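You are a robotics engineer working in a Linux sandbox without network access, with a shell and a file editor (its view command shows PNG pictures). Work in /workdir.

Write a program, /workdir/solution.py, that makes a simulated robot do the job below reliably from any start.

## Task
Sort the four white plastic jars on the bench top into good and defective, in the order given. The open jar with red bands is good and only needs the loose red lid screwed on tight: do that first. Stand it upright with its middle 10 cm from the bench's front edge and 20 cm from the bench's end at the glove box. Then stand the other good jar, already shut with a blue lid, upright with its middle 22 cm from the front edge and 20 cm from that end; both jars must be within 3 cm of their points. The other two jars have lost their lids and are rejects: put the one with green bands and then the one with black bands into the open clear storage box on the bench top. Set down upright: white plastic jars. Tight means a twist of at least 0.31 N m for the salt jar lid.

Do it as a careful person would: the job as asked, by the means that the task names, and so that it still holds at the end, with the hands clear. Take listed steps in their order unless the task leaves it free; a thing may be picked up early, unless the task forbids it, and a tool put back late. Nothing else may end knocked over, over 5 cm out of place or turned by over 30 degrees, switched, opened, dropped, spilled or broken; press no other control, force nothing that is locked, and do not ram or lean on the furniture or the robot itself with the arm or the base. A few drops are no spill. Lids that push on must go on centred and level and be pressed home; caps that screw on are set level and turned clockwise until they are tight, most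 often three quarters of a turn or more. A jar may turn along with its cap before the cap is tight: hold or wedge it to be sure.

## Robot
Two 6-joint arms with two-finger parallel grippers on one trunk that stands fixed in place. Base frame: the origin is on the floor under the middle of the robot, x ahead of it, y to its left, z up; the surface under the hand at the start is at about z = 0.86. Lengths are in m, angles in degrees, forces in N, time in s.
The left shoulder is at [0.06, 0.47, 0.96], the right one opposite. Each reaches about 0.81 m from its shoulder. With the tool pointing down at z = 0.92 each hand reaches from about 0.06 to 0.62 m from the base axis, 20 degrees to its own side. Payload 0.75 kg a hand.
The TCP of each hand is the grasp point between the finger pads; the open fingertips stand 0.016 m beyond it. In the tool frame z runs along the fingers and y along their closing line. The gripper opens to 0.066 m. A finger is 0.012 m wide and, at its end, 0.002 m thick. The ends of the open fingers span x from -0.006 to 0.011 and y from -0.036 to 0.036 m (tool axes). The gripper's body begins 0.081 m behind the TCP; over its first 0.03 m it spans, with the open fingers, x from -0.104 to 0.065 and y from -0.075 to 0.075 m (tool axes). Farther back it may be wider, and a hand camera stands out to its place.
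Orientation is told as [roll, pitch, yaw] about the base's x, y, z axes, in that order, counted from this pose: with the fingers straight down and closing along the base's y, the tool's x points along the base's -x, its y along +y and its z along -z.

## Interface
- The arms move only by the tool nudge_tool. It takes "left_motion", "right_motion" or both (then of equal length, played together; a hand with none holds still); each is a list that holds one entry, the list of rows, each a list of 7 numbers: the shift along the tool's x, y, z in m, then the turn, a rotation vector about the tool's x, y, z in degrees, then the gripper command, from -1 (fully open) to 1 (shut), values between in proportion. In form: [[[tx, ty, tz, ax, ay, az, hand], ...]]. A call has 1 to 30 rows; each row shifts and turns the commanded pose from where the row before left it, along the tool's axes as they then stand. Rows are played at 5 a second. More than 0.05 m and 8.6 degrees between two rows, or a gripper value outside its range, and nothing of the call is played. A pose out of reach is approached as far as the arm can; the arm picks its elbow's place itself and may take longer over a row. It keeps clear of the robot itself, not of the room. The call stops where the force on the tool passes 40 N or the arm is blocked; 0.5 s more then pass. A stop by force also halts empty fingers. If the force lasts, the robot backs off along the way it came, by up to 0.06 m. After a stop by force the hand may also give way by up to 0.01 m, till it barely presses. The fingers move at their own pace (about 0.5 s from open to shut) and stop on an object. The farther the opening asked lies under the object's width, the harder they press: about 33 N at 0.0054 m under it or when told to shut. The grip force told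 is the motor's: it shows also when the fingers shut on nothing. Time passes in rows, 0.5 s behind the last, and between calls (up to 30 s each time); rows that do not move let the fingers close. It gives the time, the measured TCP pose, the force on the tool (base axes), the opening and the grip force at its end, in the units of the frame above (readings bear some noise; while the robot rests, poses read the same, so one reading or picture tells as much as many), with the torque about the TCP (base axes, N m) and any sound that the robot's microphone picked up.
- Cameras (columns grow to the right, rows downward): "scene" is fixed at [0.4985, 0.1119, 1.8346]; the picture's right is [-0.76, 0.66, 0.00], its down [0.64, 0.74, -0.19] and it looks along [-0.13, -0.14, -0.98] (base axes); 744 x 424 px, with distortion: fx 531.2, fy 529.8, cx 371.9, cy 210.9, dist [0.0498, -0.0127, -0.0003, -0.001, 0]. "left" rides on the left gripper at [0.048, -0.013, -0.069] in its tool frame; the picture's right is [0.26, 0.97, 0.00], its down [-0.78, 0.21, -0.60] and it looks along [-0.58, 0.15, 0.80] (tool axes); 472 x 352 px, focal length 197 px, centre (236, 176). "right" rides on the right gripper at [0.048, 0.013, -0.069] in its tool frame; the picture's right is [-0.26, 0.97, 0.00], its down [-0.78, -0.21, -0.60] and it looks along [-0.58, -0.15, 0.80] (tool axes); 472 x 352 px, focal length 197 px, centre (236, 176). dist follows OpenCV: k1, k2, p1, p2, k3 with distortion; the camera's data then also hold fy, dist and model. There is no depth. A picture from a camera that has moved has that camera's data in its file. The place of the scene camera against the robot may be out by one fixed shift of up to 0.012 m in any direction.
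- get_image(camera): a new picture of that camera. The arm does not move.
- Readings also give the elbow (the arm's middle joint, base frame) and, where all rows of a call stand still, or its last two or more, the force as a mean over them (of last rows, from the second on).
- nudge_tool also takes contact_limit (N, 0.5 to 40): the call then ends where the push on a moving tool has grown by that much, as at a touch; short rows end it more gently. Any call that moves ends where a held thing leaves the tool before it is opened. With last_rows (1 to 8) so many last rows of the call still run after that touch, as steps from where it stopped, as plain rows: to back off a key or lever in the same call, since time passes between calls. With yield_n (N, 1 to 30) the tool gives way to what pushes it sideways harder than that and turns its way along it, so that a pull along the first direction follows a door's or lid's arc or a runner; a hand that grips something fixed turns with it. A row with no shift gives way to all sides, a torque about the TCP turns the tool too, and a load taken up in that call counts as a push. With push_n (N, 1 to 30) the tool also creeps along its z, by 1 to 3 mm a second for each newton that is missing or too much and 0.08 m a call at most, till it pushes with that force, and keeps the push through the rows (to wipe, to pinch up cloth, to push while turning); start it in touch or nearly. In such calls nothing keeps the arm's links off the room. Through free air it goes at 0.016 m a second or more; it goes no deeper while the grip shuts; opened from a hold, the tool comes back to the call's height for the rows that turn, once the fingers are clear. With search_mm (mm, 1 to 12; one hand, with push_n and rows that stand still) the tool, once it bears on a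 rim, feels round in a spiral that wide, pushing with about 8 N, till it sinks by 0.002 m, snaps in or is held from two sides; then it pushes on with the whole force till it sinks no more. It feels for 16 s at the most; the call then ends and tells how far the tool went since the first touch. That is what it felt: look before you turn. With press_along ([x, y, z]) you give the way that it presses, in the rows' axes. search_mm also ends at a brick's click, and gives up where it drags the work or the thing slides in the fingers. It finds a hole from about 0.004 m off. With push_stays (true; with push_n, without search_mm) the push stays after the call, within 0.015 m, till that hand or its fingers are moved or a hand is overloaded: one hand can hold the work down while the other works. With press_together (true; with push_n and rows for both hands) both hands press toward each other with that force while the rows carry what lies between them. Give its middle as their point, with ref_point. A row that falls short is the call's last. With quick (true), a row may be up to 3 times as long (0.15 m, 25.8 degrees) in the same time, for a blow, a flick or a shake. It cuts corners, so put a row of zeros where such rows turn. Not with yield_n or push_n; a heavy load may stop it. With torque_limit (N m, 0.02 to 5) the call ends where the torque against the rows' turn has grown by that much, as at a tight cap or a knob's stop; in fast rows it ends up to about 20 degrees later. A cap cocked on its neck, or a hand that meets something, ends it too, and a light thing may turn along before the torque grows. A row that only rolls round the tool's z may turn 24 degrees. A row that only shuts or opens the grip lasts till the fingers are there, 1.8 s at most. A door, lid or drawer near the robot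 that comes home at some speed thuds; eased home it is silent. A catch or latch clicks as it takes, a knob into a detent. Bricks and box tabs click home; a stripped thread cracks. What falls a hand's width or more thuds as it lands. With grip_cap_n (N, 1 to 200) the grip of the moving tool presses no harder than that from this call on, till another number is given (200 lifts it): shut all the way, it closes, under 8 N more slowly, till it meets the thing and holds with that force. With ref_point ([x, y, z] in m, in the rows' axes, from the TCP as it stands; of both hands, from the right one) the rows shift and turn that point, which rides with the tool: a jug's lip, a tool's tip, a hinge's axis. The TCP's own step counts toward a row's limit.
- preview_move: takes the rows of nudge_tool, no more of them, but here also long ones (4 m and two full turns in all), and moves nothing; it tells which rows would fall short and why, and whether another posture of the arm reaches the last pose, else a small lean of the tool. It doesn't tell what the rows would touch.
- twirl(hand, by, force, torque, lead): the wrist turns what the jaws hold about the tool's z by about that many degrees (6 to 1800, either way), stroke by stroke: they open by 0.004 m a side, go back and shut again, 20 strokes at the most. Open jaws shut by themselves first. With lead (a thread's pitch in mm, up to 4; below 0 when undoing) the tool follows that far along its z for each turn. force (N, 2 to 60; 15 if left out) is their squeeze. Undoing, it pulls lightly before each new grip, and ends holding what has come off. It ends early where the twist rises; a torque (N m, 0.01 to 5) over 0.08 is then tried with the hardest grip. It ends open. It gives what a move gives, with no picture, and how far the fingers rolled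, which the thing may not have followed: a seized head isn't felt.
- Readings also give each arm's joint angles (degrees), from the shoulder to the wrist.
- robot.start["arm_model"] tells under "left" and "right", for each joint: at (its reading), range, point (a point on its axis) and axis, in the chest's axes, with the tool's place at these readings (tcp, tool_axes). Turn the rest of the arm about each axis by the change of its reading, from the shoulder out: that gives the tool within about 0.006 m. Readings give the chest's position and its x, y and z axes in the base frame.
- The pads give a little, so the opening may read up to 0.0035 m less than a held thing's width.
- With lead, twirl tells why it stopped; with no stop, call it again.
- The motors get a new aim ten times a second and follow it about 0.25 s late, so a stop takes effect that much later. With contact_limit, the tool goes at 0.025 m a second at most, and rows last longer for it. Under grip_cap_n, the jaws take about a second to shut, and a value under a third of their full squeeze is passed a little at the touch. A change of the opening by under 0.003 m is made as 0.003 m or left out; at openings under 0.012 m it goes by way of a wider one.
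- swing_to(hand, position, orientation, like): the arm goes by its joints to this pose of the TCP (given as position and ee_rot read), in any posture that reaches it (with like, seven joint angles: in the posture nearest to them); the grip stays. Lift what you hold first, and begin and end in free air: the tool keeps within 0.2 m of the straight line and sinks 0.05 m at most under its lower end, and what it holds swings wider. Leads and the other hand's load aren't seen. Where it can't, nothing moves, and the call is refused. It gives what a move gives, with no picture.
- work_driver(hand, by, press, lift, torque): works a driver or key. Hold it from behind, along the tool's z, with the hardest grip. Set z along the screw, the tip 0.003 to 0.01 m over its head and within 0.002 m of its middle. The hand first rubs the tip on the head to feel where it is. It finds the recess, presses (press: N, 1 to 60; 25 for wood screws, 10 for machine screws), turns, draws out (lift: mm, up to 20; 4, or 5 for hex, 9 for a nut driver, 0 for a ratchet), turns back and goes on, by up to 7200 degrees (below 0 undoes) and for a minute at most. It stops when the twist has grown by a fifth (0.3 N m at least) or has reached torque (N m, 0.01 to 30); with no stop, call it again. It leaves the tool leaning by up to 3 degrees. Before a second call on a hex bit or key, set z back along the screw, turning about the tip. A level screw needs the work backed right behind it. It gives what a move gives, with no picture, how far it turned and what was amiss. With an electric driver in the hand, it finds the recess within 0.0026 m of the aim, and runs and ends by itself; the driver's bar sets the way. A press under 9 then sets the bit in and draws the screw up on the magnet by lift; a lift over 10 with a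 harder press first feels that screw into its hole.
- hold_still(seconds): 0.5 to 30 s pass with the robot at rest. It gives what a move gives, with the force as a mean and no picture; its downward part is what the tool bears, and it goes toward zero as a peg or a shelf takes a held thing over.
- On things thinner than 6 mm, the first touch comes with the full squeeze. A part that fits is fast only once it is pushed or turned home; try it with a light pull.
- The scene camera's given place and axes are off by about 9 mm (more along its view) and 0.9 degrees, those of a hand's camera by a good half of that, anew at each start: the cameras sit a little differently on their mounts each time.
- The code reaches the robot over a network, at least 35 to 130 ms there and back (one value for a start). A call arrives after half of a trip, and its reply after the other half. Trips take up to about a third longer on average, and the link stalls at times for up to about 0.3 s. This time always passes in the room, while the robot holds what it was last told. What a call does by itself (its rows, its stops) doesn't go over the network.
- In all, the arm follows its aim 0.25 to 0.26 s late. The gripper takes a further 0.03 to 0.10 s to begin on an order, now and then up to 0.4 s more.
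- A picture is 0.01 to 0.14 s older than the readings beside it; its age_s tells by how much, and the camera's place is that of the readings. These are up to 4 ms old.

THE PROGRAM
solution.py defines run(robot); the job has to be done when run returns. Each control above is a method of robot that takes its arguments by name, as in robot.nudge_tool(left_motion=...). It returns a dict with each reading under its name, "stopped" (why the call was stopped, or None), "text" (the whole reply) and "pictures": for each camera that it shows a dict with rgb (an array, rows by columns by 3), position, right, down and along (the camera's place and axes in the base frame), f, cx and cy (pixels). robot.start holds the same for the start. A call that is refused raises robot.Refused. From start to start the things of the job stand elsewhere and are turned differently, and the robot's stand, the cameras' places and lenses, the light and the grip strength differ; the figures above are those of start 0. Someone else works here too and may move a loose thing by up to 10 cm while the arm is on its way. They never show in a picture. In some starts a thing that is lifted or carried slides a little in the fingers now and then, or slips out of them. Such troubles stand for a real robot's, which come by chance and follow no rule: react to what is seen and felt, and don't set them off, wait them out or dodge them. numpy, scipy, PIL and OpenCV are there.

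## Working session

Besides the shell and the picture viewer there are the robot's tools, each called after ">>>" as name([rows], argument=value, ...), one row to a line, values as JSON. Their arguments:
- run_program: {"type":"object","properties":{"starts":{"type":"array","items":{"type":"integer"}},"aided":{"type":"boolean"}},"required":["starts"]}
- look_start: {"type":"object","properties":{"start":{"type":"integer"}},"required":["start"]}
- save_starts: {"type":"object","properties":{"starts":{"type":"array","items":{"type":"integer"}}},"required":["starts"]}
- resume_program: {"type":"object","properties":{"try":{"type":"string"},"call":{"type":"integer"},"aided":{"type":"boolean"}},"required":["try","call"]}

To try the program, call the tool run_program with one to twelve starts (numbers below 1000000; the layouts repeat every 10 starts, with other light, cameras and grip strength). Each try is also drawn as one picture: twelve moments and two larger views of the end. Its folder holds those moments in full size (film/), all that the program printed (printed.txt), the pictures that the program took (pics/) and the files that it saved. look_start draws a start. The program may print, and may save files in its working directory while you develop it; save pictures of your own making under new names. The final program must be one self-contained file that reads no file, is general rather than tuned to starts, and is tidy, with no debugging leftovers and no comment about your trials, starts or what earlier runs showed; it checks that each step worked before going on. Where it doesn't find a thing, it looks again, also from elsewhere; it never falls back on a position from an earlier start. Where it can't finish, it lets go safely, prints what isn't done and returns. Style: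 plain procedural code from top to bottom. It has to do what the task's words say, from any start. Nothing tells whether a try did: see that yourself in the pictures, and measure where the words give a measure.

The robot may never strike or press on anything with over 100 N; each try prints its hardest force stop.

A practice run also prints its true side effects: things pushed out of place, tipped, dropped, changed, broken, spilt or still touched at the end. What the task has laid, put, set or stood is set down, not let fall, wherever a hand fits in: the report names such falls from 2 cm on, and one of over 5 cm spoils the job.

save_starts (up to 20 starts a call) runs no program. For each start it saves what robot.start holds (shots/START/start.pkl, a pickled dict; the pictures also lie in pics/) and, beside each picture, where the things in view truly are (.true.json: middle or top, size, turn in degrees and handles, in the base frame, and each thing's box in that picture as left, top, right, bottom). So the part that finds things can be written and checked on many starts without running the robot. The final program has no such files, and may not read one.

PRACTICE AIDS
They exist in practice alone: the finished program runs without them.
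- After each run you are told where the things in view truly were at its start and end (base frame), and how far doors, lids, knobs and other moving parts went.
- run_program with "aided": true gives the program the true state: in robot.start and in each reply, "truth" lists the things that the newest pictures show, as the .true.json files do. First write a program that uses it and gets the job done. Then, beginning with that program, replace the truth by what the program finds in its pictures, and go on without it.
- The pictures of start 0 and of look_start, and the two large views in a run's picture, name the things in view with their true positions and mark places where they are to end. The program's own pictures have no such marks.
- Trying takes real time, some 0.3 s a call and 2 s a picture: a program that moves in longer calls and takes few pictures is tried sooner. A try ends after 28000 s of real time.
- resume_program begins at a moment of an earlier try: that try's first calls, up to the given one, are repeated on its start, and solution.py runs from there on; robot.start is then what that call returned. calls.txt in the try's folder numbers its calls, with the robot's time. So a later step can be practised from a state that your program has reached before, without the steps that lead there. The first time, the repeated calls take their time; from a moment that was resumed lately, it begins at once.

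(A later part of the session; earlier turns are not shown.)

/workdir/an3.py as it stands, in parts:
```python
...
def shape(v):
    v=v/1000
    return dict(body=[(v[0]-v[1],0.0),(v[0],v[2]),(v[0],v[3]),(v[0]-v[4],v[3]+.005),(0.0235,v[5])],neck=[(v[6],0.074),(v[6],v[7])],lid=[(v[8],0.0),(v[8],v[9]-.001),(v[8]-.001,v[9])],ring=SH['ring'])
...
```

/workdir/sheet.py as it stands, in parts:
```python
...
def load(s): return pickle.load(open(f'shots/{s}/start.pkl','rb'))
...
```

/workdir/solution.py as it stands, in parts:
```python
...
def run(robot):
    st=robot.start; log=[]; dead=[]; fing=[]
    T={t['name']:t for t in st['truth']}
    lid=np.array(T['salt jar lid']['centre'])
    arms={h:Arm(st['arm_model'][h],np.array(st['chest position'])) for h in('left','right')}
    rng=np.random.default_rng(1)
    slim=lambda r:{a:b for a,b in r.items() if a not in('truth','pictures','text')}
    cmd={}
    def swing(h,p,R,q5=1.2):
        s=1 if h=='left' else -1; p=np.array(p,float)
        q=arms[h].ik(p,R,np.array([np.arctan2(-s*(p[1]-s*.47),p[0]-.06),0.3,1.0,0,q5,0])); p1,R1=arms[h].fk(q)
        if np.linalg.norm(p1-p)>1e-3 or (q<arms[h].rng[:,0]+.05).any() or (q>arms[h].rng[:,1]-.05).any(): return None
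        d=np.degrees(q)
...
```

View /workdir/tmp/h.png

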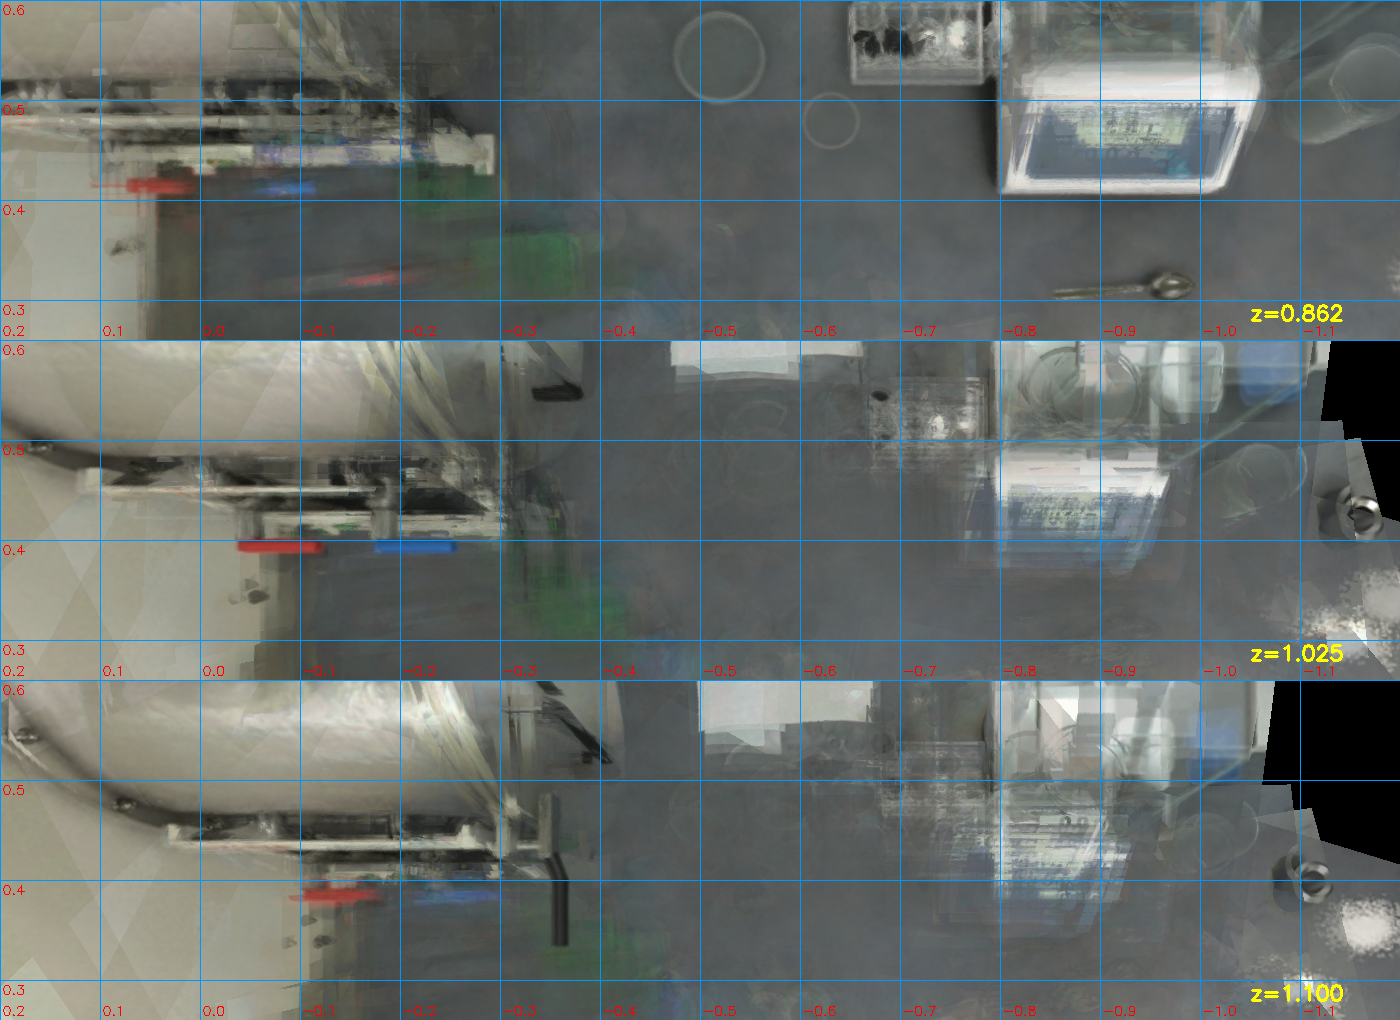

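```bash
cd /workdir
mkdir -p src; cat > src/a_head.py <<'E'
"""Sort four jars: cap and stand the two good ones, put the two rejects into the box.

The program fits the outlines of jars, lid, box and its own fingers to its pictures. One least-squares
estimate holds both where the things are and how far arms and cameras are off their readings.
Every step is planned on that estimate, checked by a close look, and checked again when it is done.
Lengths are in metres and angles in radians unless a name or comment says otherwise.
"""
import cv2
import numpy as np
from scipy.ndimage import map_coordinates
from scipy.spatial.transform import Rotation

DEG = np.pi / 180
UP = np.array([0.0, 0.0, 1.0])
HANDS = ("left", "right")
BENCH_Z = 0.86
JARS = ("salt", "blue", "green", "black")
TITLES = {"salt": "the jar with red bands", "blue": "the jar with the blue lid", "green": "the jar with green bands",
          "black": "the jar with black bands", "lid": "the red lid", "box": "the storage box"}

# Shapes: profiles as (radius, height), the box as (half width, half length, height).
BODY = [(0.0275, 0.0), (0.0301, 0.003), (0.0301, 0.060), (0.0278, 0.066), (0.0235, 0.074)]
NECK = [(0.0227, 0.074), (0.0227, 0.093)]
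COLLAR = [(0.0248, 0.0755), (0.0248, 0.078)]
LID = [(0.0254, 0.0), (0.0255, 0.015), (0.0246, 0.016)]
LID_SEAT = 0.080
BOX = [(0.064, 0.120, 0.0), (0.0745, 0.131, 0.103)]
BOX_FLOOR = 0.005
# Each fingertip's outline as the hand camera sees it, in tool axes, with y counted from the gripping face.
FINGERTIPS = np.array([[[-25.7, 12.5, -15], [-1.1, -1.0, 12.9], [7.8, 0.8, 18.0], [14.5, 14.8, -15]],
                       [[-12.1, -3.1, -15], [-1.3, -0.2, 15.7], [8.4, -0.5, 16.6], [15.0, -14.0, -15]]]) / 1000

# The arms: upper arm (ahead, up), forearm, wrist to TCP; joint senses against the model used here.
UPPER_ARM, FOREARM, HAND_LENGTH = (0.05955, 0.3), 0.3, 0.1997
SENSE = {"left": np.array([-1, 1, 1, -1, 1, -1]), "right": np.ones(6)}
REAL_JOINTS = [0, 1, 3, 4, 5, 6]
FINGERS_DOWN = np.diag([-1.0, 1.0, -1.0])
FULL_OPENING = 0.066


class Trouble(Exception):
    """A step that did not work."""


E
cat > src/b_kin.py <<'E'
# ---------------------------------------------------------------- kinematics

def turn(axis, angle):
    """Rotation matrices about the axis 0, 1 or 2 for an array of angles."""
    angle = np.asarray(angle, float)
    matrix = np.zeros(angle.shape + (3, 3))
    i, j = (axis + 1) % 3, (axis + 2) % 3
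    matrix[..., axis, axis] = 1
    matrix[..., i, i] = matrix[..., j, j] = np.cos(angle)
    matrix[..., j, i] = np.sin(angle)
    matrix[..., i, j] = -np.sin(angle)
    return matrix


def from_vector(vector):
    return Rotation.from_rotvec(vector).as_matrix()


def to_vector(matrix):
    return Rotation.from_matrix(matrix).as_rotvec()


def apply(matrix, vector):
    return (matrix @ np.asarray(vector, float)[..., None])[..., 0]


def wrap(angle):
    return (angle + np.pi) % (2 * np.pi) - np.pi


def length(vector):
    return np.linalg.norm(vector, axis=-1)


def aim(tilt, heading):
    """Tool axes with a level closing line and the fingers tilted from straight down toward the heading."""
    return turn(2, heading) @ turn(1, -np.asarray(tilt)) @ FINGERS_DOWN


def forward(q):
    """TCP, tool axes, wrist and elbow, counted from the shoulder, for an array of joint vectors."""
    waist = turn(2, q[..., 0])
    elbow = waist @ turn(1, q[..., 1]) @ np.array([UPPER_ARM[0], 0, UPPER_ARM[1]])
    forearm = waist @ turn(1, q[..., 1] + q[..., 2])
    wrist = elbow + FOREARM * forearm[..., 2]
    axes = forearm @ turn(2, q[..., 3]) @ turn(1, q[..., 4]) @ turn(2, q[..., 5])
    return wrist + HAND_LENGTH * axes[..., 2], axes, wrist, elbow


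def inverse(tcp, axes, bend):
    """Joint vectors for poses counted from the shoulder; bend is the sign of the wrist's pitch. NaN out of reach."""
    wrist = tcp - HAND_LENGTH * axes[..., 2]
    upper, crook, span = np.hypot(*UPPER_ARM), np.arctan2(*UPPER_ARM), length(wrist)
    with np.errstate(invalid="ignore"):
        at_shoulder = np.arccos((upper ** 2 + span ** 2 - FOREARM ** 2) / (2 * upper * span))
        at_elbow = np.arccos((upper ** 2 + FOREARM ** 2 - span ** 2) / (2 * upper * FOREARM))
    waist = np.arctan2(wrist[..., 1], wrist[..., 0])
    shoulder = np.arctan2(length(wrist[..., :2]), wrist[..., 2]) - at_shoulder - crook
    elbow = np.pi - at_elbow + crook
    rest = np.swapaxes(turn(2, waist) @ turn(1, shoulder + elbow), -1, -2) @ axes
    return np.stack([waist, shoulder, elbow, np.arctan2(bend * rest[..., 1, 2], bend * rest[..., 0, 2]),
                     bend * np.arccos(np.clip(rest[..., 2, 2], -1, 1)),
                     np.arctan2(bend * rest[..., 2, 1], -bend * rest[..., 2, 0])], axis=-1)


def joints_near(tcp, axes, guess):
    """The joint vector next to the guess that gives this pose; it also works with a straight wrist."""
    q = np.array(guess, float)
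    for _ in range(4):
        tcps, frames = forward(q + 1e-5 * np.eye(7, 6, -1))[:2]
        slope = np.c_[tcps[1:] - tcps[0], 0.2 * to_vector(frames[1:] @ frames[0].T)].T / 1e-5
        error = np.r_[tcp - tcps[0], 0.2 * to_vector(axes @ frames[0].T)]
        q += np.linalg.solve(slope.T @ slope + 1e-4 * np.eye(6), slope.T @ error)
    return q


def arm_errors(world, hand):
    """The 18 estimated errors of an arm: joint zeros, base shift, base turn, camera shift, camera turn."""
    return world["x"][world["slot"][hand]]


def true_tool(world, hand, q, errors=None):
    """Where the TCP, the tool's axes, the wrist and the elbow truly are at the read joint angles q."""
    errors = arm_errors(world, hand) if errors is None else errors
    tcp, axes, wrist, elbow = forward(q + errors[..., :6])
    lean, origin = from_vector(errors[..., 9:12]), world["shoulder"][hand] + errors[..., 6:9]
    return origin + apply(lean, tcp), lean @ axes, origin + apply(lean, wrist), origin + apply(lean, elbow)


def true_joints(world, hand, tcp, axes, bend):
    """The joint readings at which the tool truly has this pose."""
    errors = arm_errors(world, hand)
    lean = from_vector(errors[9:12])
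    return wrap(inverse((tcp - world["shoulder"][hand] - errors[6:9]) @ lean, lean.T @ axes, bend) - errors[:6])


def tool_now(world, hand):
    return true_tool(world, hand, world["q"][hand])[:2]


E
cat > src/c_vis.py <<'E'
# ---------------------------------------------------------------- the estimate

def add_unknowns(world, name, value, spread):
    """Gives the name a fresh set of unknowns; what was measured under its earlier set stays as it is."""
    count = len(world["x"])
    world["slot"][name] = np.arange(count, count + len(value))
    world["x"] = np.r_[world["x"], value]
    world["prior"] = np.r_[world["prior"], value]
    world["spread"] = np.r_[world["spread"], spread]


def note_place(world, name, place, spread=0.01, floor=0.0):
    """Notes a thing as standing upright near the place (x, y) or (x, y, yaw)."""
    yaw = place[2] if len(place) > 2 else 0.0
    add_unknowns(world, name, [place[0], place[1], BENCH_Z + floor, 0, 0, yaw],
                 [spread, spread, 1e-5, 1e-5, 1e-5, 0.1 if name == "box" else 1e-5])


def pose_in(world, slot):
    return world["x"][slot[:3]], from_vector(world["x"][slot[3:]])


def place_of(world, name):
    return world["x"][world["slot"][name][:3]]


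def things(world):
    return [name for name in JARS + ("lid", "box") if name in world["slot"]]


def camera_pose(world, view, errors=None):
    """The view's camera in the base frame, or in the tool's for a view of what the hand holds."""
    camera = view["camera"]
    errors = world["x"][world["slot"][camera]] if errors is None else errors
    place, axes = world["mount"][camera]
    place, axes = place + errors[..., -6:-3], from_vector(errors[..., -3:]) @ axes
    if camera == "scene" or view["in_hand"]:
        return place, axes
    tcp, tool = true_tool(world, camera, view["q"], errors)[:2]
    return tcp + apply(tool, place), tool @ axes


def project(view, pose, points):
    """Pixels and depths of the points."""
    local = (points - pose[0]) @ pose[1]
    depth = local[..., 2]
    x, y = local[..., 0] / np.maximum(depth, 1e-3), local[..., 1] / np.maximum(depth, 1e-3)
    if view["dist"] is not None:
        k1, k2, p1, p2, k3 = view["dist"]
        r2 = np.minimum(x * x + y * y, 1.5)
        gain = 1 + r2 * (k1 + r2 * (k2 + r2 * k3))
        x, y = x * gain + 2 * p1 * x * y + p2 * (r2 + 2 * x * x), y * gain + p1 * (r2 + 2 * y * y) + 2 * p2 * x * y
    return np.stack([x, y], axis=-1) * view["focal"] + view["centre"], depth


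def linearise(world, view, edges):
    """Pixels of the edges' model points, the unknowns that they hang on, and their slopes by those unknowns
    and by a small shift and turn of the camera."""
    own = world["slot"][view["camera"]]
    places, frames = camera_pose(world, view, world["x"][own] + 1e-5 * np.eye(len(own) + 1, len(own), -1))
    chain = np.c_[places[1:] - places[0], to_vector(frames[1:] @ frames[0].T)].T / 1e-5
    pose = places[0], frames[0]
    unknowns = np.concatenate([own] + [edge["slot"] for edge in edges])
    pixels, by_unknown, by_camera = [], [], []
    for number, edge in enumerate(edges):
        origin, axes = pose_in(world, edge["slot"])
        arms = edge["points"] @ axes.T
        local = (origin + arms - pose[0]) @ pose[1]
        across = pose[1].T[:2] - (local[:, :2] / local[:, 2:])[..., None] * pose[1][:, 2]
        by_point = across * view["focal"][:, None] / local[:, 2, None, None]
        camera = -np.concatenate([by_point, np.cross((origin + arms - pose[0])[:, None], by_point)], axis=2)
        slope = np.zeros((len(arms), 2, len(unknowns)))
        slope[..., :len(own)] = camera @ chain
        first = len(own) + 6 * number
        slope[..., first:first + 6] = np.concatenate([by_point, np.cross(arms[:, None], by_point)], axis=2)
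        pixels.append(project(view, pose, origin + arms)[0])
        by_unknown.append(slope)
        by_camera.append(camera)
    return np.concatenate(pixels), unknowns, np.concatenate(by_unknown), np.concatenate(by_camera)


def evidence(world, view, edges, tolerance=0.6):
    """What the edges measured in one view say about the unknowns, as a matrix and vector of normal equations."""
    matrix, vector = np.zeros((len(world["x"]),) * 2), np.zeros(len(world["x"]))
    if not edges:
        return matrix, vector
    pixels, unknowns, slope, by_camera = linearise(world, view, edges)
    normals, found, trust = (np.concatenate([edge[key] for edge in edges]) for key in ("normals", "found", "trust"))
    miss = ((found - pixels) * normals).sum(axis=1)
    rows = (normals[..., None] * np.concatenate([slope, by_camera], axis=2)).sum(axis=1)
    weight = trust / (1 + (miss / tolerance) ** 2)
    full, side = rows.T @ (rows * weight[:, None]), rows.T @ (weight * miss)
    wobble = np.r_[[3e-4] * 3, [1e-3] * 3] * (0.3 if view["in_hand"] or view["camera"] == "scene" else 1)
    share = full[:-6, -6:] @ np.linalg.inv(full[-6:, -6:] + np.diag(wobble ** -2))
    np.add.at(matrix, np.ix_(unknowns, unknowns), full[:-6, :-6] - share @ full[-6:, :-6])
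    np.add.at(vector, unknowns, side[:-6] - share @ side[-6:])
    return matrix, vector


def knowledge(world):
    """The normal equations of the priors and of all views taken in so far."""
    matrix, vector = np.diag(world["spread"] ** -2), (world["prior"] - world["x"]) / world["spread"] ** 2
    for view, edges in world["seen"]:
        more = evidence(world, view, edges)
        matrix, vector = matrix + more[0], vector + more[1]
    return matrix, vector


# ---------------------------------------------------------------- outlines in pictures

def make_view(world, camera, picture):
    """A picture with its camera's data and the colour channels that the things stand out in."""
    rgb = np.asarray(picture["rgb"], np.float32)
    red, green, blue = rgb[..., 0], rgb[..., 1], rgb[..., 2]
    total = red + green + blue + 30
    white = np.log(total)
    groove = cv2.morphologyEx(white, cv2.MORPH_BLACKHAT, np.ones((5, 5) if camera == "scene" else (9, 9)))
    colour = (rgb.max(axis=2) - rgb.min(axis=2)) / total
    view = {"camera": camera, "in_hand": False, "dist": picture.get("dist"), "size": np.array(white.shape[::-1]),
            "focal": np.array([picture["f"], picture.get("fy", picture["f"])]),
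            "centre": np.array([picture["cx"], picture["cy"]]) - 0.5,
            "channels": {"white": white, "dark": -np.log(np.minimum(total, 360) + 45), "bench": 6 * (blue - (red + green) / 2) / total,
                         "red": np.maximum(red - np.maximum(green, blue), 0) / 80, "blue": np.maximum(blue - red, 0) / 80,
                         "green": np.maximum(green - np.maximum(red, blue), 0) / 30,
                         "black": 2 * groove * np.clip(1.5 - 12 * colour, 0, 1)},
            "hidden": np.zeros(white.shape, np.uint8)}
    if camera != "scene":
        place, axes = world["mount"][camera]
        tool = Rotation.from_matrix(np.c_[picture["right"], picture["down"], picture["along"]]).as_matrix() @ axes.T
        view["q"] = joints_near(picture["position"] - tool @ place - world["shoulder"][camera], tool, world["q"][camera])
        view["opening"] = world["opening"][camera]
    hide_robot(world, view)
    return view


def fingertips(opening):
    return FINGERTIPS + np.array([1, -1])[:, None, None] * np.array([0, opening / 2, 0])


def hide_robot(world, view):
    """Marks the pixels that the arms and the camera's own fingers cover."""
    pose = camera_pose(world, view)
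    for hand in HANDS:
        if hand != view["camera"]:
            centres, radii = arm_spheres(world, hand, world["q"][hand], world["opening"][hand])
            pixels, depths = project(view, pose, centres)
            for pixel, depth, radius in zip(pixels, depths, radii):
                if depth > 0.03 and length(pixel - view["centre"]) < 600:
                    cv2.circle(view["hidden"], tuple(int(v) for v in pixel), int(view["focal"][0] * radius / depth) + 2, 1, -1)
    if view["camera"] != "scene":
        mount = camera_pose(world, dict(view, in_hand=True))
        for tip in fingertips(view["opening"]):
            a, b, c, d = project(view, mount, tip)[0]
            corners = np.array([b + 900 * (a - b) / length(a - b), b, c, c + 900 * (d - c) / length(d - c)]).astype(np.int32)
            cv2.fillPoly(view["hidden"], [corners], 1)
            cv2.polylines(view["hidden"], [corners], False, 1, 7)


def sample(image, pixels):
    return map_coordinates(image, [pixels[..., 1], pixels[..., 0]], order=1, mode="nearest")


def in_sight(view, pixels):
    inside = ((pixels > 3) & (pixels < view["size"] - 4)).all(axis=-1)
    index = np.clip(np.nan_to_num(pixels), 0, view["size"] - 1).astype(int)
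    return inside & (view["hidden"][index[..., 1], index[..., 0]] == 0)


def lathe(profile, count, lift=0.0):
    angles = np.arange(count) * 2 * np.pi / count
    return np.concatenate([np.c_[r * np.cos(angles), r * np.sin(angles), np.full(count, z + lift)] for r, z in profile])


def solids(world, name, count=72):
    """A thing as convex parts: their corner points and the channel that shows their outline."""
    if name == "box":
        corner = lathe([(0.012, 0)], count // 3)
        return [(np.concatenate([corner + np.sign(corner + 1e-9) * [x - 0.012, y - 0.012, 0] + z * UP for x, y, z in BOX]), "white")]
    if name == "lid":
        return [(lathe(LID, count), "red")]
    if name in world["lids"]:
        return [(lathe(BODY, count), "white"), (lathe(LID, count, LID_SEAT), world["lids"][name])]
    return [(lathe(BODY, count), "white"), (lathe(NECK, count), "white"), (lathe(COLLAR, count), None)]


def outward(pixels, middle):
    along = np.gradient(pixels, axis=0)
    normals = np.c_[along[:, 1], -along[:, 0]] / (length(along)[:, None] + 1e-9)
    return normals * np.sign(((pixels - middle) * normals).sum())


def outlines(world, view, names):
    """Points along the things' visible outlines, as the estimate expects them in this view."""
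    pose = camera_pose(world, view)
    if names == ["fingers"]:
        edges = []
        for tip in fingertips(view["opening"]):
            for start, end, share in zip(tip, tip[1:], (np.linspace(0, 0.9, 16), np.linspace(0.25, 0.75, 6), np.linspace(0.1, 1, 16))):
                points = start + share[:, None] * (end - start)
                pixels = project(view, pose, points)[0]
                edges.append({"name": "fingers", "slot": world["slot"]["fingers"], "channel": "dark", "points": points,
                              "pixels": pixels, "normals": outward(pixels, project(view, pose, tip.mean(axis=0))[0])})
        return edges
    parts = []
    for name in (names if view["in_hand"] else things(world)):
        slot = world["slot"]["held" if view["in_hand"] else name]
        origin, axes = pose_in(world, slot)
        for corners, channel in solids(world, name):
            pixels, depths = project(view, pose, origin + corners @ axes.T)
            if depths.min() < 0.02:
                continue
            loop = cv2.convexHull(pixels.astype(np.float32), returnPoints=False)[:, 0]
            loop = np.r_[loop, loop[0]]
            way = np.r_[0, np.cumsum(length(np.diff(pixels[loop], axis=0)))]
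            stops = np.linspace(0, way[-1], int(np.clip(way[-1] / 2.5, 12, 140)), endpoint=False)
            points = np.stack([np.interp(stops, way, corners[loop, k]) for k in range(3)], axis=1)
            pixels = project(view, pose, origin + points @ axes.T)[0]
            parts.append({"name": name, "slot": slot, "channel": channel, "points": points, "pixels": pixels,
                          "normals": outward(pixels, pixels.mean(axis=0)), "depth": depths.mean()})
    edges = []
    for part in parts:
        if part["name"] not in names or part["channel"] is None:
            continue
        keep = in_sight(view, part["pixels"])
        capping = part["name"] != "lid" and part["channel"] != "white"
        if capping:
            keep &= part["points"][:, 2] > LID_SEAT + 0.0003
        for other in parts:
            same = other["name"] == part["name"]
            behind = not same and other["depth"] > part["depth"] and (part["channel"] != "white" or other["name"] in ("box", "lid"))
            if other is not part and not (same and capping) and not behind:
                keep &= ((part["pixels"][:, None] - other["pixels"]) * other["normals"]).sum(axis=2).max(axis=1) > 1.5
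        if keep.any():
            edges.append(dict(part, **{key: part[key][keep] for key in ("points", "pixels", "normals")}))
    return edges


def measure(view, edges, reach):
    """Looks across each outline point, up to reach pixels either way, for the step from thing to background."""
    steps = np.arange(-reach - 1, reach + 1.01, 0.5)
    middles = (steps[:-3] + steps[3:]) / 2
    for edge in edges:
        lines = edge["pixels"][:, None] + edge["normals"][:, None] * steps[:, None]
        sideways = (edge["normals"][:, ::-1] * [-1, 1])[:, None]
        values = sum(sample(view["channels"][edge["channel"]], lines + k * sideways) for k in (-1, 0, 1)) / 3
        drop = values[:, :-3] - values[:, 3:]
        best = np.clip((drop * np.exp(-0.35 * (middles / reach) ** 2)).argmax(axis=1), 1, len(middles) - 2)
        before, peak, after = (drop[np.arange(len(best)), best + k] for k in (-1, 0, 1))
        offset = middles[best] + 0.5 * np.clip(0.5 * (before - after) / np.minimum(before - 2 * peak + after, -1e-6), -1, 1)
        edge["found"] = edge["pixels"] + edge["normals"] * offset[:, None]
        edge["trust"] = np.clip(peak / 0.15, 0, 1) * (0.3 if edge["name"] == "box" else 1)
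        edge["good"] = (np.abs(offset) < (1.5 if edge["name"] == "box" else 0.9)) & (peak > 0.06)
    return edges


def contrast(view, channel, pixels, normals, blur):
    """How clearly the channel falls outward at the pixels, from -0.5 to 1."""
    if (channel, blur) not in view["channels"]:
        smooth = cv2.GaussianBlur(view["channels"][channel], (0, 0), blur)
        view["channels"][channel, blur] = np.stack(np.gradient(smooth)[::-1], axis=-1) * blur
    index = np.clip(np.nan_to_num(pixels) + 0.5, 0, view["size"] - 1).astype(int)
    fall = -(view["channels"][channel, blur][index[..., 1], index[..., 0]] * normals).sum(axis=-1)
    return np.clip(fall / 0.08, -0.5, 1) * (np.abs(index - pixels) < 1).all(axis=-1)


def rough_fit(world, view, names, covariance):
    """Tries many draws from the estimate's uncertainty and moves the estimate to the one that suits the view best."""
    edges = outlines(world, view, names)
    if not edges:
        return
    pixels, unknowns, slope, _ = linearise(world, view, edges)
    root = np.linalg.cholesky(covariance)
    shifts = slope.reshape(-1, len(unknowns)) @ root[unknowns]
    basis, sizes, ways = np.linalg.svd(shifts / np.sqrt(len(pixels)), full_matrices=False)
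    loose = sizes > 0.7
    if not loose.any():
        return
    shifts = (basis[:, loose] * sizes[loose] * np.sqrt(len(pixels))).T
    ends = np.cumsum([0] + [len(edge["points"]) for edge in edges])
    random = np.random.default_rng(0)
    best = np.zeros((1, loose.sum()))
    for width, blur in ((None, 4), (6, 4), (3, 2), (1.5, 2)):
        scatter = 1.3 if width is None else np.minimum(width / sizes[loose], 0.8)
        draws = np.r_[best, best[random.integers(len(best), size=2500)] + scatter * random.normal(size=(2500, loose.sum()))]
        moved = pixels + (draws @ shifts).reshape(len(draws), -1, 2)
        score = sum(contrast(view, edge["channel"], moved[:, a:b], edge["normals"], blur).sum(axis=1)
                    for edge, a, b in zip(edges, ends, ends[1:])) / len(pixels) - 0.004 * (draws ** 2).sum(axis=1)
        best = draws[np.argsort(-score)[:12]]
    world["x"] = world["x"] + root @ ways[loose].T @ best[0]


def take_in(world, view, names):
    """Fits the named things to the view and keeps the edges of those that fit well in the estimate.
    Returns for each thing in sight the share of its outline that was found."""
    matrix, vector = knowledge(world)
    start = world["x"].copy()
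    shares, trusted = {}, list(names)
    for _ in range(2):
        rough_fit(world, view, trusted, np.linalg.inv(matrix))
        for reach in (6, 4, 3, 2, 2):
            edges = measure(view, outlines(world, view, trusted), reach)
            for _ in range(2):
                more = evidence(world, view, edges, reach / 3)
                world["x"] = world["x"] + np.linalg.solve(matrix + more[0], vector + more[1] - matrix @ (world["x"] - start))
        edges = measure(view, outlines(world, view, trusted), 2)
        for name in trusted:
            good = np.concatenate([edge["good"] for edge in edges if edge["name"] == name] + [[]])
            if len(good) >= 20:
                shares[name] = good.mean()
        fitting = [name for name in trusted if shares.get(name, 0) > 0.5]
        if fitting and not any(name in shares and name not in fitting for name in trusted):
            bare = {key: value for key, value in view.items() if key not in ("channels", "hidden")}
            world["seen"].append((bare, [edge for edge in edges if edge["name"] in fitting]))
            return shares
        world["x"], trusted = start.copy(), fitting
        if not trusted:
            break
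    return shares


# ---------------------------------------------------------------- searching for things

def likeness(world, view, name, places, floor=0.0):
    """For an array of places (x, y, yaw): how well the thing would fit the view there, and how much of it is in sight."""
    pose = camera_pose(world, view)
    origins = np.c_[places[:, :2], np.full(len(places), BENCH_Z + floor)][:, None]
    parts = solids(world, name, 18)
    corners = np.concatenate([points for points, channel in parts if channel == parts[0][1]])
    pixels, depths = project(view, pose, origins + corners @ np.swapaxes(turn(2, places[:, 2]), 1, 2))
    ways = lathe([(1, 0)], 20)[:, :2]
    hull = np.take_along_axis(pixels, (pixels @ ways.T).argmax(axis=1)[..., None], axis=1)
    sides = np.roll(hull, -1, axis=1) - hull
    weights = length(sides)[..., None]
    normals = (sides[..., ::-1] * [1, -1] / (weights + 1e-9))[:, :, None]
    count = 8 if name == "box" else 2
    points = hull[:, :, None] + sides[:, :, None] * ((np.arange(count) + 0.5) / count)[:, None]
    weights = weights * in_sight(view, points) / (weights.sum(axis=1, keepdims=True) * count + 1e-9)
    weights = weights * (depths.min(axis=1) > 0.03)[:, None, None]
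    blur = (1.5 if view["camera"] == "scene" else 2) * (2 if name == "box" else 1)
    score = (contrast(view, parts[0][1], points, normals, blur) * weights).sum(axis=(1, 2))
    sight = weights.sum(axis=(1, 2))
    if name != "box":
        channel = "red" if name in ("salt", "lid") else name
        ring = (0.015, 0.016) if name == "lid" else (0.015, 0.096) if name in world["lids"] else (0.0245, 0.077)
        marks = project(view, pose, origins + lathe([ring], 16))[0]
        tint = np.clip(sample(cv2.dilate(view["channels"][channel], np.ones((3, 3))), marks) / 0.5, 0, 1) * in_sight(view, marks)
        tint = np.sort(tint, axis=1)[:, 5 if ring[0] > 0.02 else 0:].mean(axis=1)
        score = np.sqrt(np.maximum(score, 0) * tint) * (depths.min(axis=1) > 0.03)
    return score, sight


def search(world, views, name, near=None, radius=0.15, floor=0.0):
    """The place (x, y, yaw) within the arms' reach where the thing suits the views best, and its score."""
    step = 0.012 if name == "box" else 0.006
    yaws = np.arange(0, np.pi, 8 * DEG) if name == "box" else [0.0]
    places = np.stack(np.meshgrid(np.arange(0.2, 0.8, step), np.arange(-0.65, 0.6, step), yaws), axis=-1).reshape(-1, 3)
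    keep = np.min([length(places[:, :2] - world["shoulder"][hand][:2]) for hand in HANDS], axis=0) < 0.83
    if near is not None:
        keep &= length(places[:, :2] - near[:2]) < radius
    for other in things(world):
        if other not in (name, "box"):
            keep &= length(places[:, :2] - place_of(world, other)[:2]) > 0.045
    places = places[keep]
    for _ in range(2):
        fits = np.concatenate([np.sum([likeness(world, view, name, some, floor) for view in views], axis=0)
                               for some in np.array_split(places, len(places) // 4000 + 1)], axis=1)
        score = fits[0] / np.maximum(fits[1], 0.35 * len(views) + 0.45)
        best = places[np.argsort(-score)[:12]]
        around = np.stack(np.meshgrid(*[np.linspace(-0.5, 0.5, 5) * step] * 2, np.linspace(-4, 4, 5) * DEG if name == "box" else [0.0]), axis=-1)
        places = (best[:, None] + around.reshape(-1, 3)).reshape(-1, 3)
    return best[0], score.max()


def edge_score(world, views, points, inward):
    """For arrays of lines on the bench top: how clearly bench lies on their inward side and floor on the other."""
    score = sight = 0
    for view in views:
        pose = camera_pose(world, view)
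        lines = points - 0.02 * UP * (((points - pose[0]) * inward).sum(axis=-1, keepdims=True) > 0)
        (inner, depths), (outer, _) = project(view, pose, lines + 0.004 * inward), project(view, pose, lines - 0.004 * inward)
        seen = in_sight(view, inner) & in_sight(view, outer) & (depths > 0.05)
        tint = cv2.GaussianBlur(view["channels"]["bench"], (0, 0), 0.8)
        score = score + (np.clip((sample(tint, inner) - sample(tint, outer)) / 0.2, -1, 1) * seen).sum(axis=-1)
        sight = sight + seen.sum(axis=-1)
    return score / np.maximum(sight, 0.5 * points.shape[-2])


def find_corner(world, views):
    """The bench's corner at the glove box as (x, y, yaw), and the score of the less clear of its two edges."""
    fronts, yaws = (grid.ravel() for grid in np.meshgrid(np.arange(0.15, 0.55, 0.002), np.arange(-10, 10.1, 0.5) * DEG))
    frames = turn(2, yaws)
    origins = np.c_[fronts, np.zeros(len(fronts)), np.full(len(fronts), BENCH_Z)]
    lines = origins[:, None] + np.linspace(-0.6, 0.4, 80)[:, None] * frames[:, None, :, 1]
    front_score = edge_score(world, views, lines, frames[:, None, :, 0])
    origin, frame = origins[front_score.argmax()], frames[front_score.argmax()]
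    corners = origin + np.arange(0.1, 0.85, 0.002)[:, None] * frame[:, 1]
    end_score = edge_score(world, views, corners[:, None] + np.linspace(0.01, 0.28, 60)[:, None] * frame[:, 0], -frame[:, 1])
    return np.r_[corners[end_score.argmax(), :2], yaws[front_score.argmax()]], min(front_score.max(), end_score.max())


E
cat > src/d_clear.py <<'E'
# ---------------------------------------------------------------- clearance

# The hand as spheres (x, y, z, radius) in tool axes; a finger's y is counted from its gripping face.
FINGER_SPHERES = np.array([(3, 1, 11, 5), (2, 4, -2, 8), (7, 9, -19, 10), (-7, 9, -19, 10), (15, 15, -39, 13),
                           (-15, 15, -39, 13), (14, 17, -61, 14), (-14, 17, -61, 14)]) / 1000
BODY_SPHERES = np.array([(x, y, -91, 17) for x in (-10, 10) for y in (-63, -42, -21, 0, 21, 42, 63)]
                        + [(x, y, z, 17) for x, z in ((-88, -110), (-80, -126), (-66, -120)) for y in (-9, 9)]
                        + [(-45, 0, -124, 16), (34, 0, -90, 11), (0, 0, -122, 31), (0, 0, -160, 34), (0, 0, -200, 38)]) / 1000
FOREARM_SPHERES = [(0.17, 0.037), (0.33, 0.035), (0.5, 0.028), (0.67, 0.028), (0.83, 0.034), (1.0, 0.045)]
UPPER_ARM_SPHERES = [(0.25, 0.05), (0.5, 0.05), (0.75, 0.05), (1.0, 0.07)]


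def arm_spheres(world, hand, q, opening):
    """Centres and radii of spheres that cover an arm, the fingers first, for an array of joint vectors."""
    tcp, axes, wrist, elbow = true_tool(world, hand, q)
    finger = FINGER_SPHERES + [0, opening / 2, 0, 0]
    lens = world["mount"][hand][0] + arm_errors(world, hand)[12:15]
    spheres = np.r_[finger, finger * [1, -1, 1, 1], BODY_SPHERES, [np.r_[lens + [0.002, 0, -0.011], 0.015]]]
    centres = [tcp[..., None, :] + spheres[:, :3] @ np.swapaxes(axes, -1, -2)]
    radii = [spheres[:, 3]]
    for start, end, chain in ((wrist, elbow, FOREARM_SPHERES), (elbow, world["shoulder"][hand], UPPER_ARM_SPHERES)):
        shares, sizes = np.array(chain).T
        centres.append(start[..., None, :] + shares[:, None] * (end - start)[..., None, :])
        radii.append(sizes)
    return np.concatenate(centres, axis=-2), np.concatenate(radii)


E
cat > src/e_state.py <<'E'
# ---------------------------------------------------------------- readings and pictures

def note_readings(world, reply):
    for hand in HANDS:
        axes = Rotation.from_euler("xyz", reply[hand + "_ee_rot"], degrees=True).as_matrix() @ FINGERS_DOWN
        guess = np.array(reply[hand + "_joint angles"])[REAL_JOINTS] * DEG * SENSE[hand]
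        world["q"][hand] = joints_near(np.array(reply[hand + "_position"]) - world["shoulder"][hand], axes, guess)
        world["opening"][hand] = reply[hand + "_opening"]
    world["reply"] = reply


def new_world(robot):
    """All that the program knows, as it stands at the start."""
    start = robot.start
    world = {"robot": robot, "x": np.zeros(0), "prior": np.zeros(0), "spread": np.zeros(0), "slot": {}, "seen": [],
             "shoulder": {}, "limits": {}, "mount": {}, "q": {}, "opening": {}, "lids": {"blue": "blue"}}
    for camera, picture in start["pictures"].items():
        axes = Rotation.from_matrix(np.c_[picture["right"], picture["down"], picture["along"]]).as_matrix()
        world["mount"][camera] = np.array(picture["position"], float), axes
    add_unknowns(world, "scene", np.zeros(6), [0.01] * 3 + [0.012] * 3)
    add_unknowns(world, "fingers", np.zeros(6), [1e-5] * 6)
    for hand in HANDS:
        model = start["arm_model"][hand]
        world["shoulder"][hand] = np.array(start["chest position"]) + model["point"][1]
        world["limits"][hand] = np.array(model["range"])[REAL_JOINTS] * DEG
        add_unknowns(world, hand, np.zeros(18), np.r_[np.array([1.2, 0.7, 0.7, 3.5, 2.5, 2.5]) * DEG, 0.007, 0.007, 0.004,
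                                                     np.array([0.5, 0.5, 0.01]) * DEG, [0.0045] * 3, [0.4 * DEG] * 3])
    note_readings(world, start)
    for hand in HANDS:
        tcp, axes = tool_now(world, hand)
        place, camera_axes = world["mount"][hand]
        world["mount"][hand] = (place - tcp) @ axes, axes.T @ camera_axes
    return world


E
cat > off.py <<'E'
import pickle,json,sys,time,types,glob
src=''.join(open(f).read() for f in sorted(glob.glob('src/[a-e]_*.py')))
exec(compile(src,'lib','exec'))
np.set_printoptions(precision=1,suppress=True,linewidth=200,floatmode='fixed',sign=' ')
NAMES={'salt jar':'salt','salt jar lid':'lid','alumina jar':'blue','zirconia jar':'green','carbon black jar':'black','top storage box':'box'}
CORNER={0:(.28,.45),1:(.23,.55),2:(.28,.45),3:(.28,.5),4:(.23,.45),5:(.23,.45),6:(.38,.45),7:(.23,.55),8:(.23,.55),9:(.23,.55)}
def truth_of(L): return {NAMES[t['name']]:np.array(t['centre'][:2]+[t['yaw']*DEG]) for t in L if t['name'] in NAMES}
def layout(s): return truth_of(json.load(open(f'shots/{s%10}/pics/000_scene.true.json'))['things'])
def overlay(world,view,rgb,names=None,k=2):
    im=cv2.resize(rgb[:,:,::-1],None,fx=k,fy=k,interpolation=cv2.INTER_CUBIC)
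    for e in measure(view,outlines(world,view,names or things(world)),2):
        for p,g in zip(e['pixels'],e['good']): cv2.circle(im,tuple(((p+.5)*k-.5).round().astype(int).tolist()),1,(0,255,0) if g else (255,0,255),-1)
    return im
E
cat > t1.py <<'E'
exec(open('off.py').read())
for s in range(20):
    st=pickle.load(open(f'shots/{s}/start.pkl','rb')); w=new_world(types.SimpleNamespace(start=st)); T=layout(s); t0=time.time()
    v=make_view(w,'scene',st['pictures']['scene']); out=[]
    for n in('lid','blue','salt','green','black','box'):
        p,sc=search(w,[v],n); note_place(w,n,p); out.append('%s %.2f %3.0f'%(n,sc,length(p[:2]-T[n][:2])*1e3))
    sh=take_in(w,v,things(w)); c,cs=find_corner(w,[v])
    print(s,' | '.join(out),np.array([sh.get(n,0)*10 for n in things(w)]).round().astype(int),(c[:2]-CORNER[s%10])*1e3,'%.1f %.2f  %.1fs'%(c[2]/DEG,cs,time.time()-t0))
E
python3 t1.py
```

```text
0 lid 1.00  14 | blue 1.00  14 | salt 0.99  15 | green 0.97  12 | black 0.64  11 | box 0.68 142 [  9   8   8   7  10   6] [  8.0 -14.0] 0.0 0.73  5.0s
1 lid 1.00   4 | blue 0.96   5 | salt 0.87   2 | green 0.99   9 | black 0.92   8 | box 0.69 343 [ 0  9  9  0  0  5] [   0.3 -450.0] 1.0 0.06  4.8s
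2 lid 1.00  33 | blue 0.98  31 | salt 0.93  31 | green 0.99  30 | black 0.65 437 | box 0.56 476 [  9   9   9   3  10   3] [-20.0 -26.0] 0.0 0.86  5.1s
3 lid 1.00  15 | blue 0.99  17 | salt 0.86  16 | green 0.94  16 | black 0.79 582 | box 0.63 453 [  9  10   9   4   0   3] [ 24.9   7.9] -1.0 0.75  5.0s
4 lid 1.00  17 | blue 0.99  10 | salt 0.92  18 | green 0.96  16 | black 0.87 445 | box 0.72   5 [ 10  10  10   6  10   6] [-12.0 -12.0] 0.0 0.66  4.9s
5 lid 1.00   8 | blue 0.96  15 | salt 0.95  18 | green 0.99  17 | black 0.83  14 | box 0.68 802 [  9  10   9   8   9   4] [13.9 -2.0] -0.5 0.83  5.1s
6 lid 1.00  18 | blue 0.79  14 | salt 0.96  14 | green 0.76  11 | black 0.49 379 | box 0.54 672 [ 10   9   8   4   9   4] [-14.0   8.0] 0.0 0.74  5.0s
7 lid 1.00  14 | blue 0.94   6 | salt 1.00   6 | green 1.00   8 | black 0.92   9 | box 0.83   4 [ 10   9   9   8  10   6] [  -2.8 -352.1] -1.5 0.20  5.0s
8 lid 1.00  28 | blue 0.91  27 | salt 0.99  23 | green 1.00  27 | black 0.92  26 | box 0.89  31 [ 10  10   9   8  10  10] [ 24.0   2.0] 0.0 0.36  4.9s
9 lid 1.00  11 | blue 1.00  11 | salt 1.00  11 | green 1.00  11 | black 0.90  14 | box 0.64  32 [  9   9  10   9  10   6] [  6.0  16.0] 0.0 0.70  4.9s
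10 lid 1.00  26 | blue 1.00  22 | salt 0.98  25 | green 0.96  22 | black 0.65 524 | box 0.61 440 [  9   9   7   3  10   4] [ 12.2 -16.0] 0.5 0.78  5.1s
11 lid 1.00  22 | blue 0.98  26 | salt 0.99  28 | green 0.98  25 | black 0.86  23 | box 0.77  18 [  7   9   9   8  10   7] [-17.0  28.0] 0.5 0.80  5.0s
12 lid 1.00   8 | blue 0.99   2 | salt 0.90   5 | green 0.95   5 | black 0.86 580 | box 0.76  21 [ 10  10   9   5  10   5] [ 2.0  4.0] -0.5 0.80  5.1s
13 lid 1.00  22 | blue 0.91  16 | salt 0.93  16 | green 0.93  14 | black 0.57  16 | box 0.71  22 [ 9  9  7  6  8  8] [-24.3  -6.0] 0.5 0.75  5.0s
14 lid 1.00  14 | blue 0.90  20 | salt 0.91  17 | green 0.72  22 | black 0.82 469 | box 0.60 450 [ 9  8  7  4  9  5] [10.1 -0.0] 0.5 0.80  5.3s
15 lid 0.89   9 | blue 0.89  22 | salt 0.43 272 | green 1.00  14 | black 0.96  15 | box 0.92  16 [  2  10   9   9   0   8] [  2.0  20.0] 0.0 0.70  5.0s
16 lid 1.00  12 | blue 1.00   4 | salt 0.98   7 | green 0.96   6 | black 0.54   4 | box 0.74  18 [ 10   9  10   7  10   4] [ -2.8 -78.0] -0.5 0.02  5.1s
17 lid 1.00  23 | blue 0.94  16 | salt 0.98  15 | green 0.95  11 | black 0.84 367 | box 0.76 721 [ 10  10  10   6   9   4] [-22.9   6.0] 0.5 0.85  4.9s
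18 lid 1.00  17 | blue 1.00  12 | salt 1.00  12 | green 0.98  13 | black 0.96   8 | box 0.81   3 [ 10   9   8  10  10   4] [-22.8   4.0] 0.5 0.80  4.9s
19 lid 1.00  10 | blue 0.96  18 | salt 0.99  19 | green 0.99  16 | black 0.93  17 | box 0.72 650 [ 10   9  10   8  10   6] [-20.0   0.0] 0.0 0.67  4.7s
```

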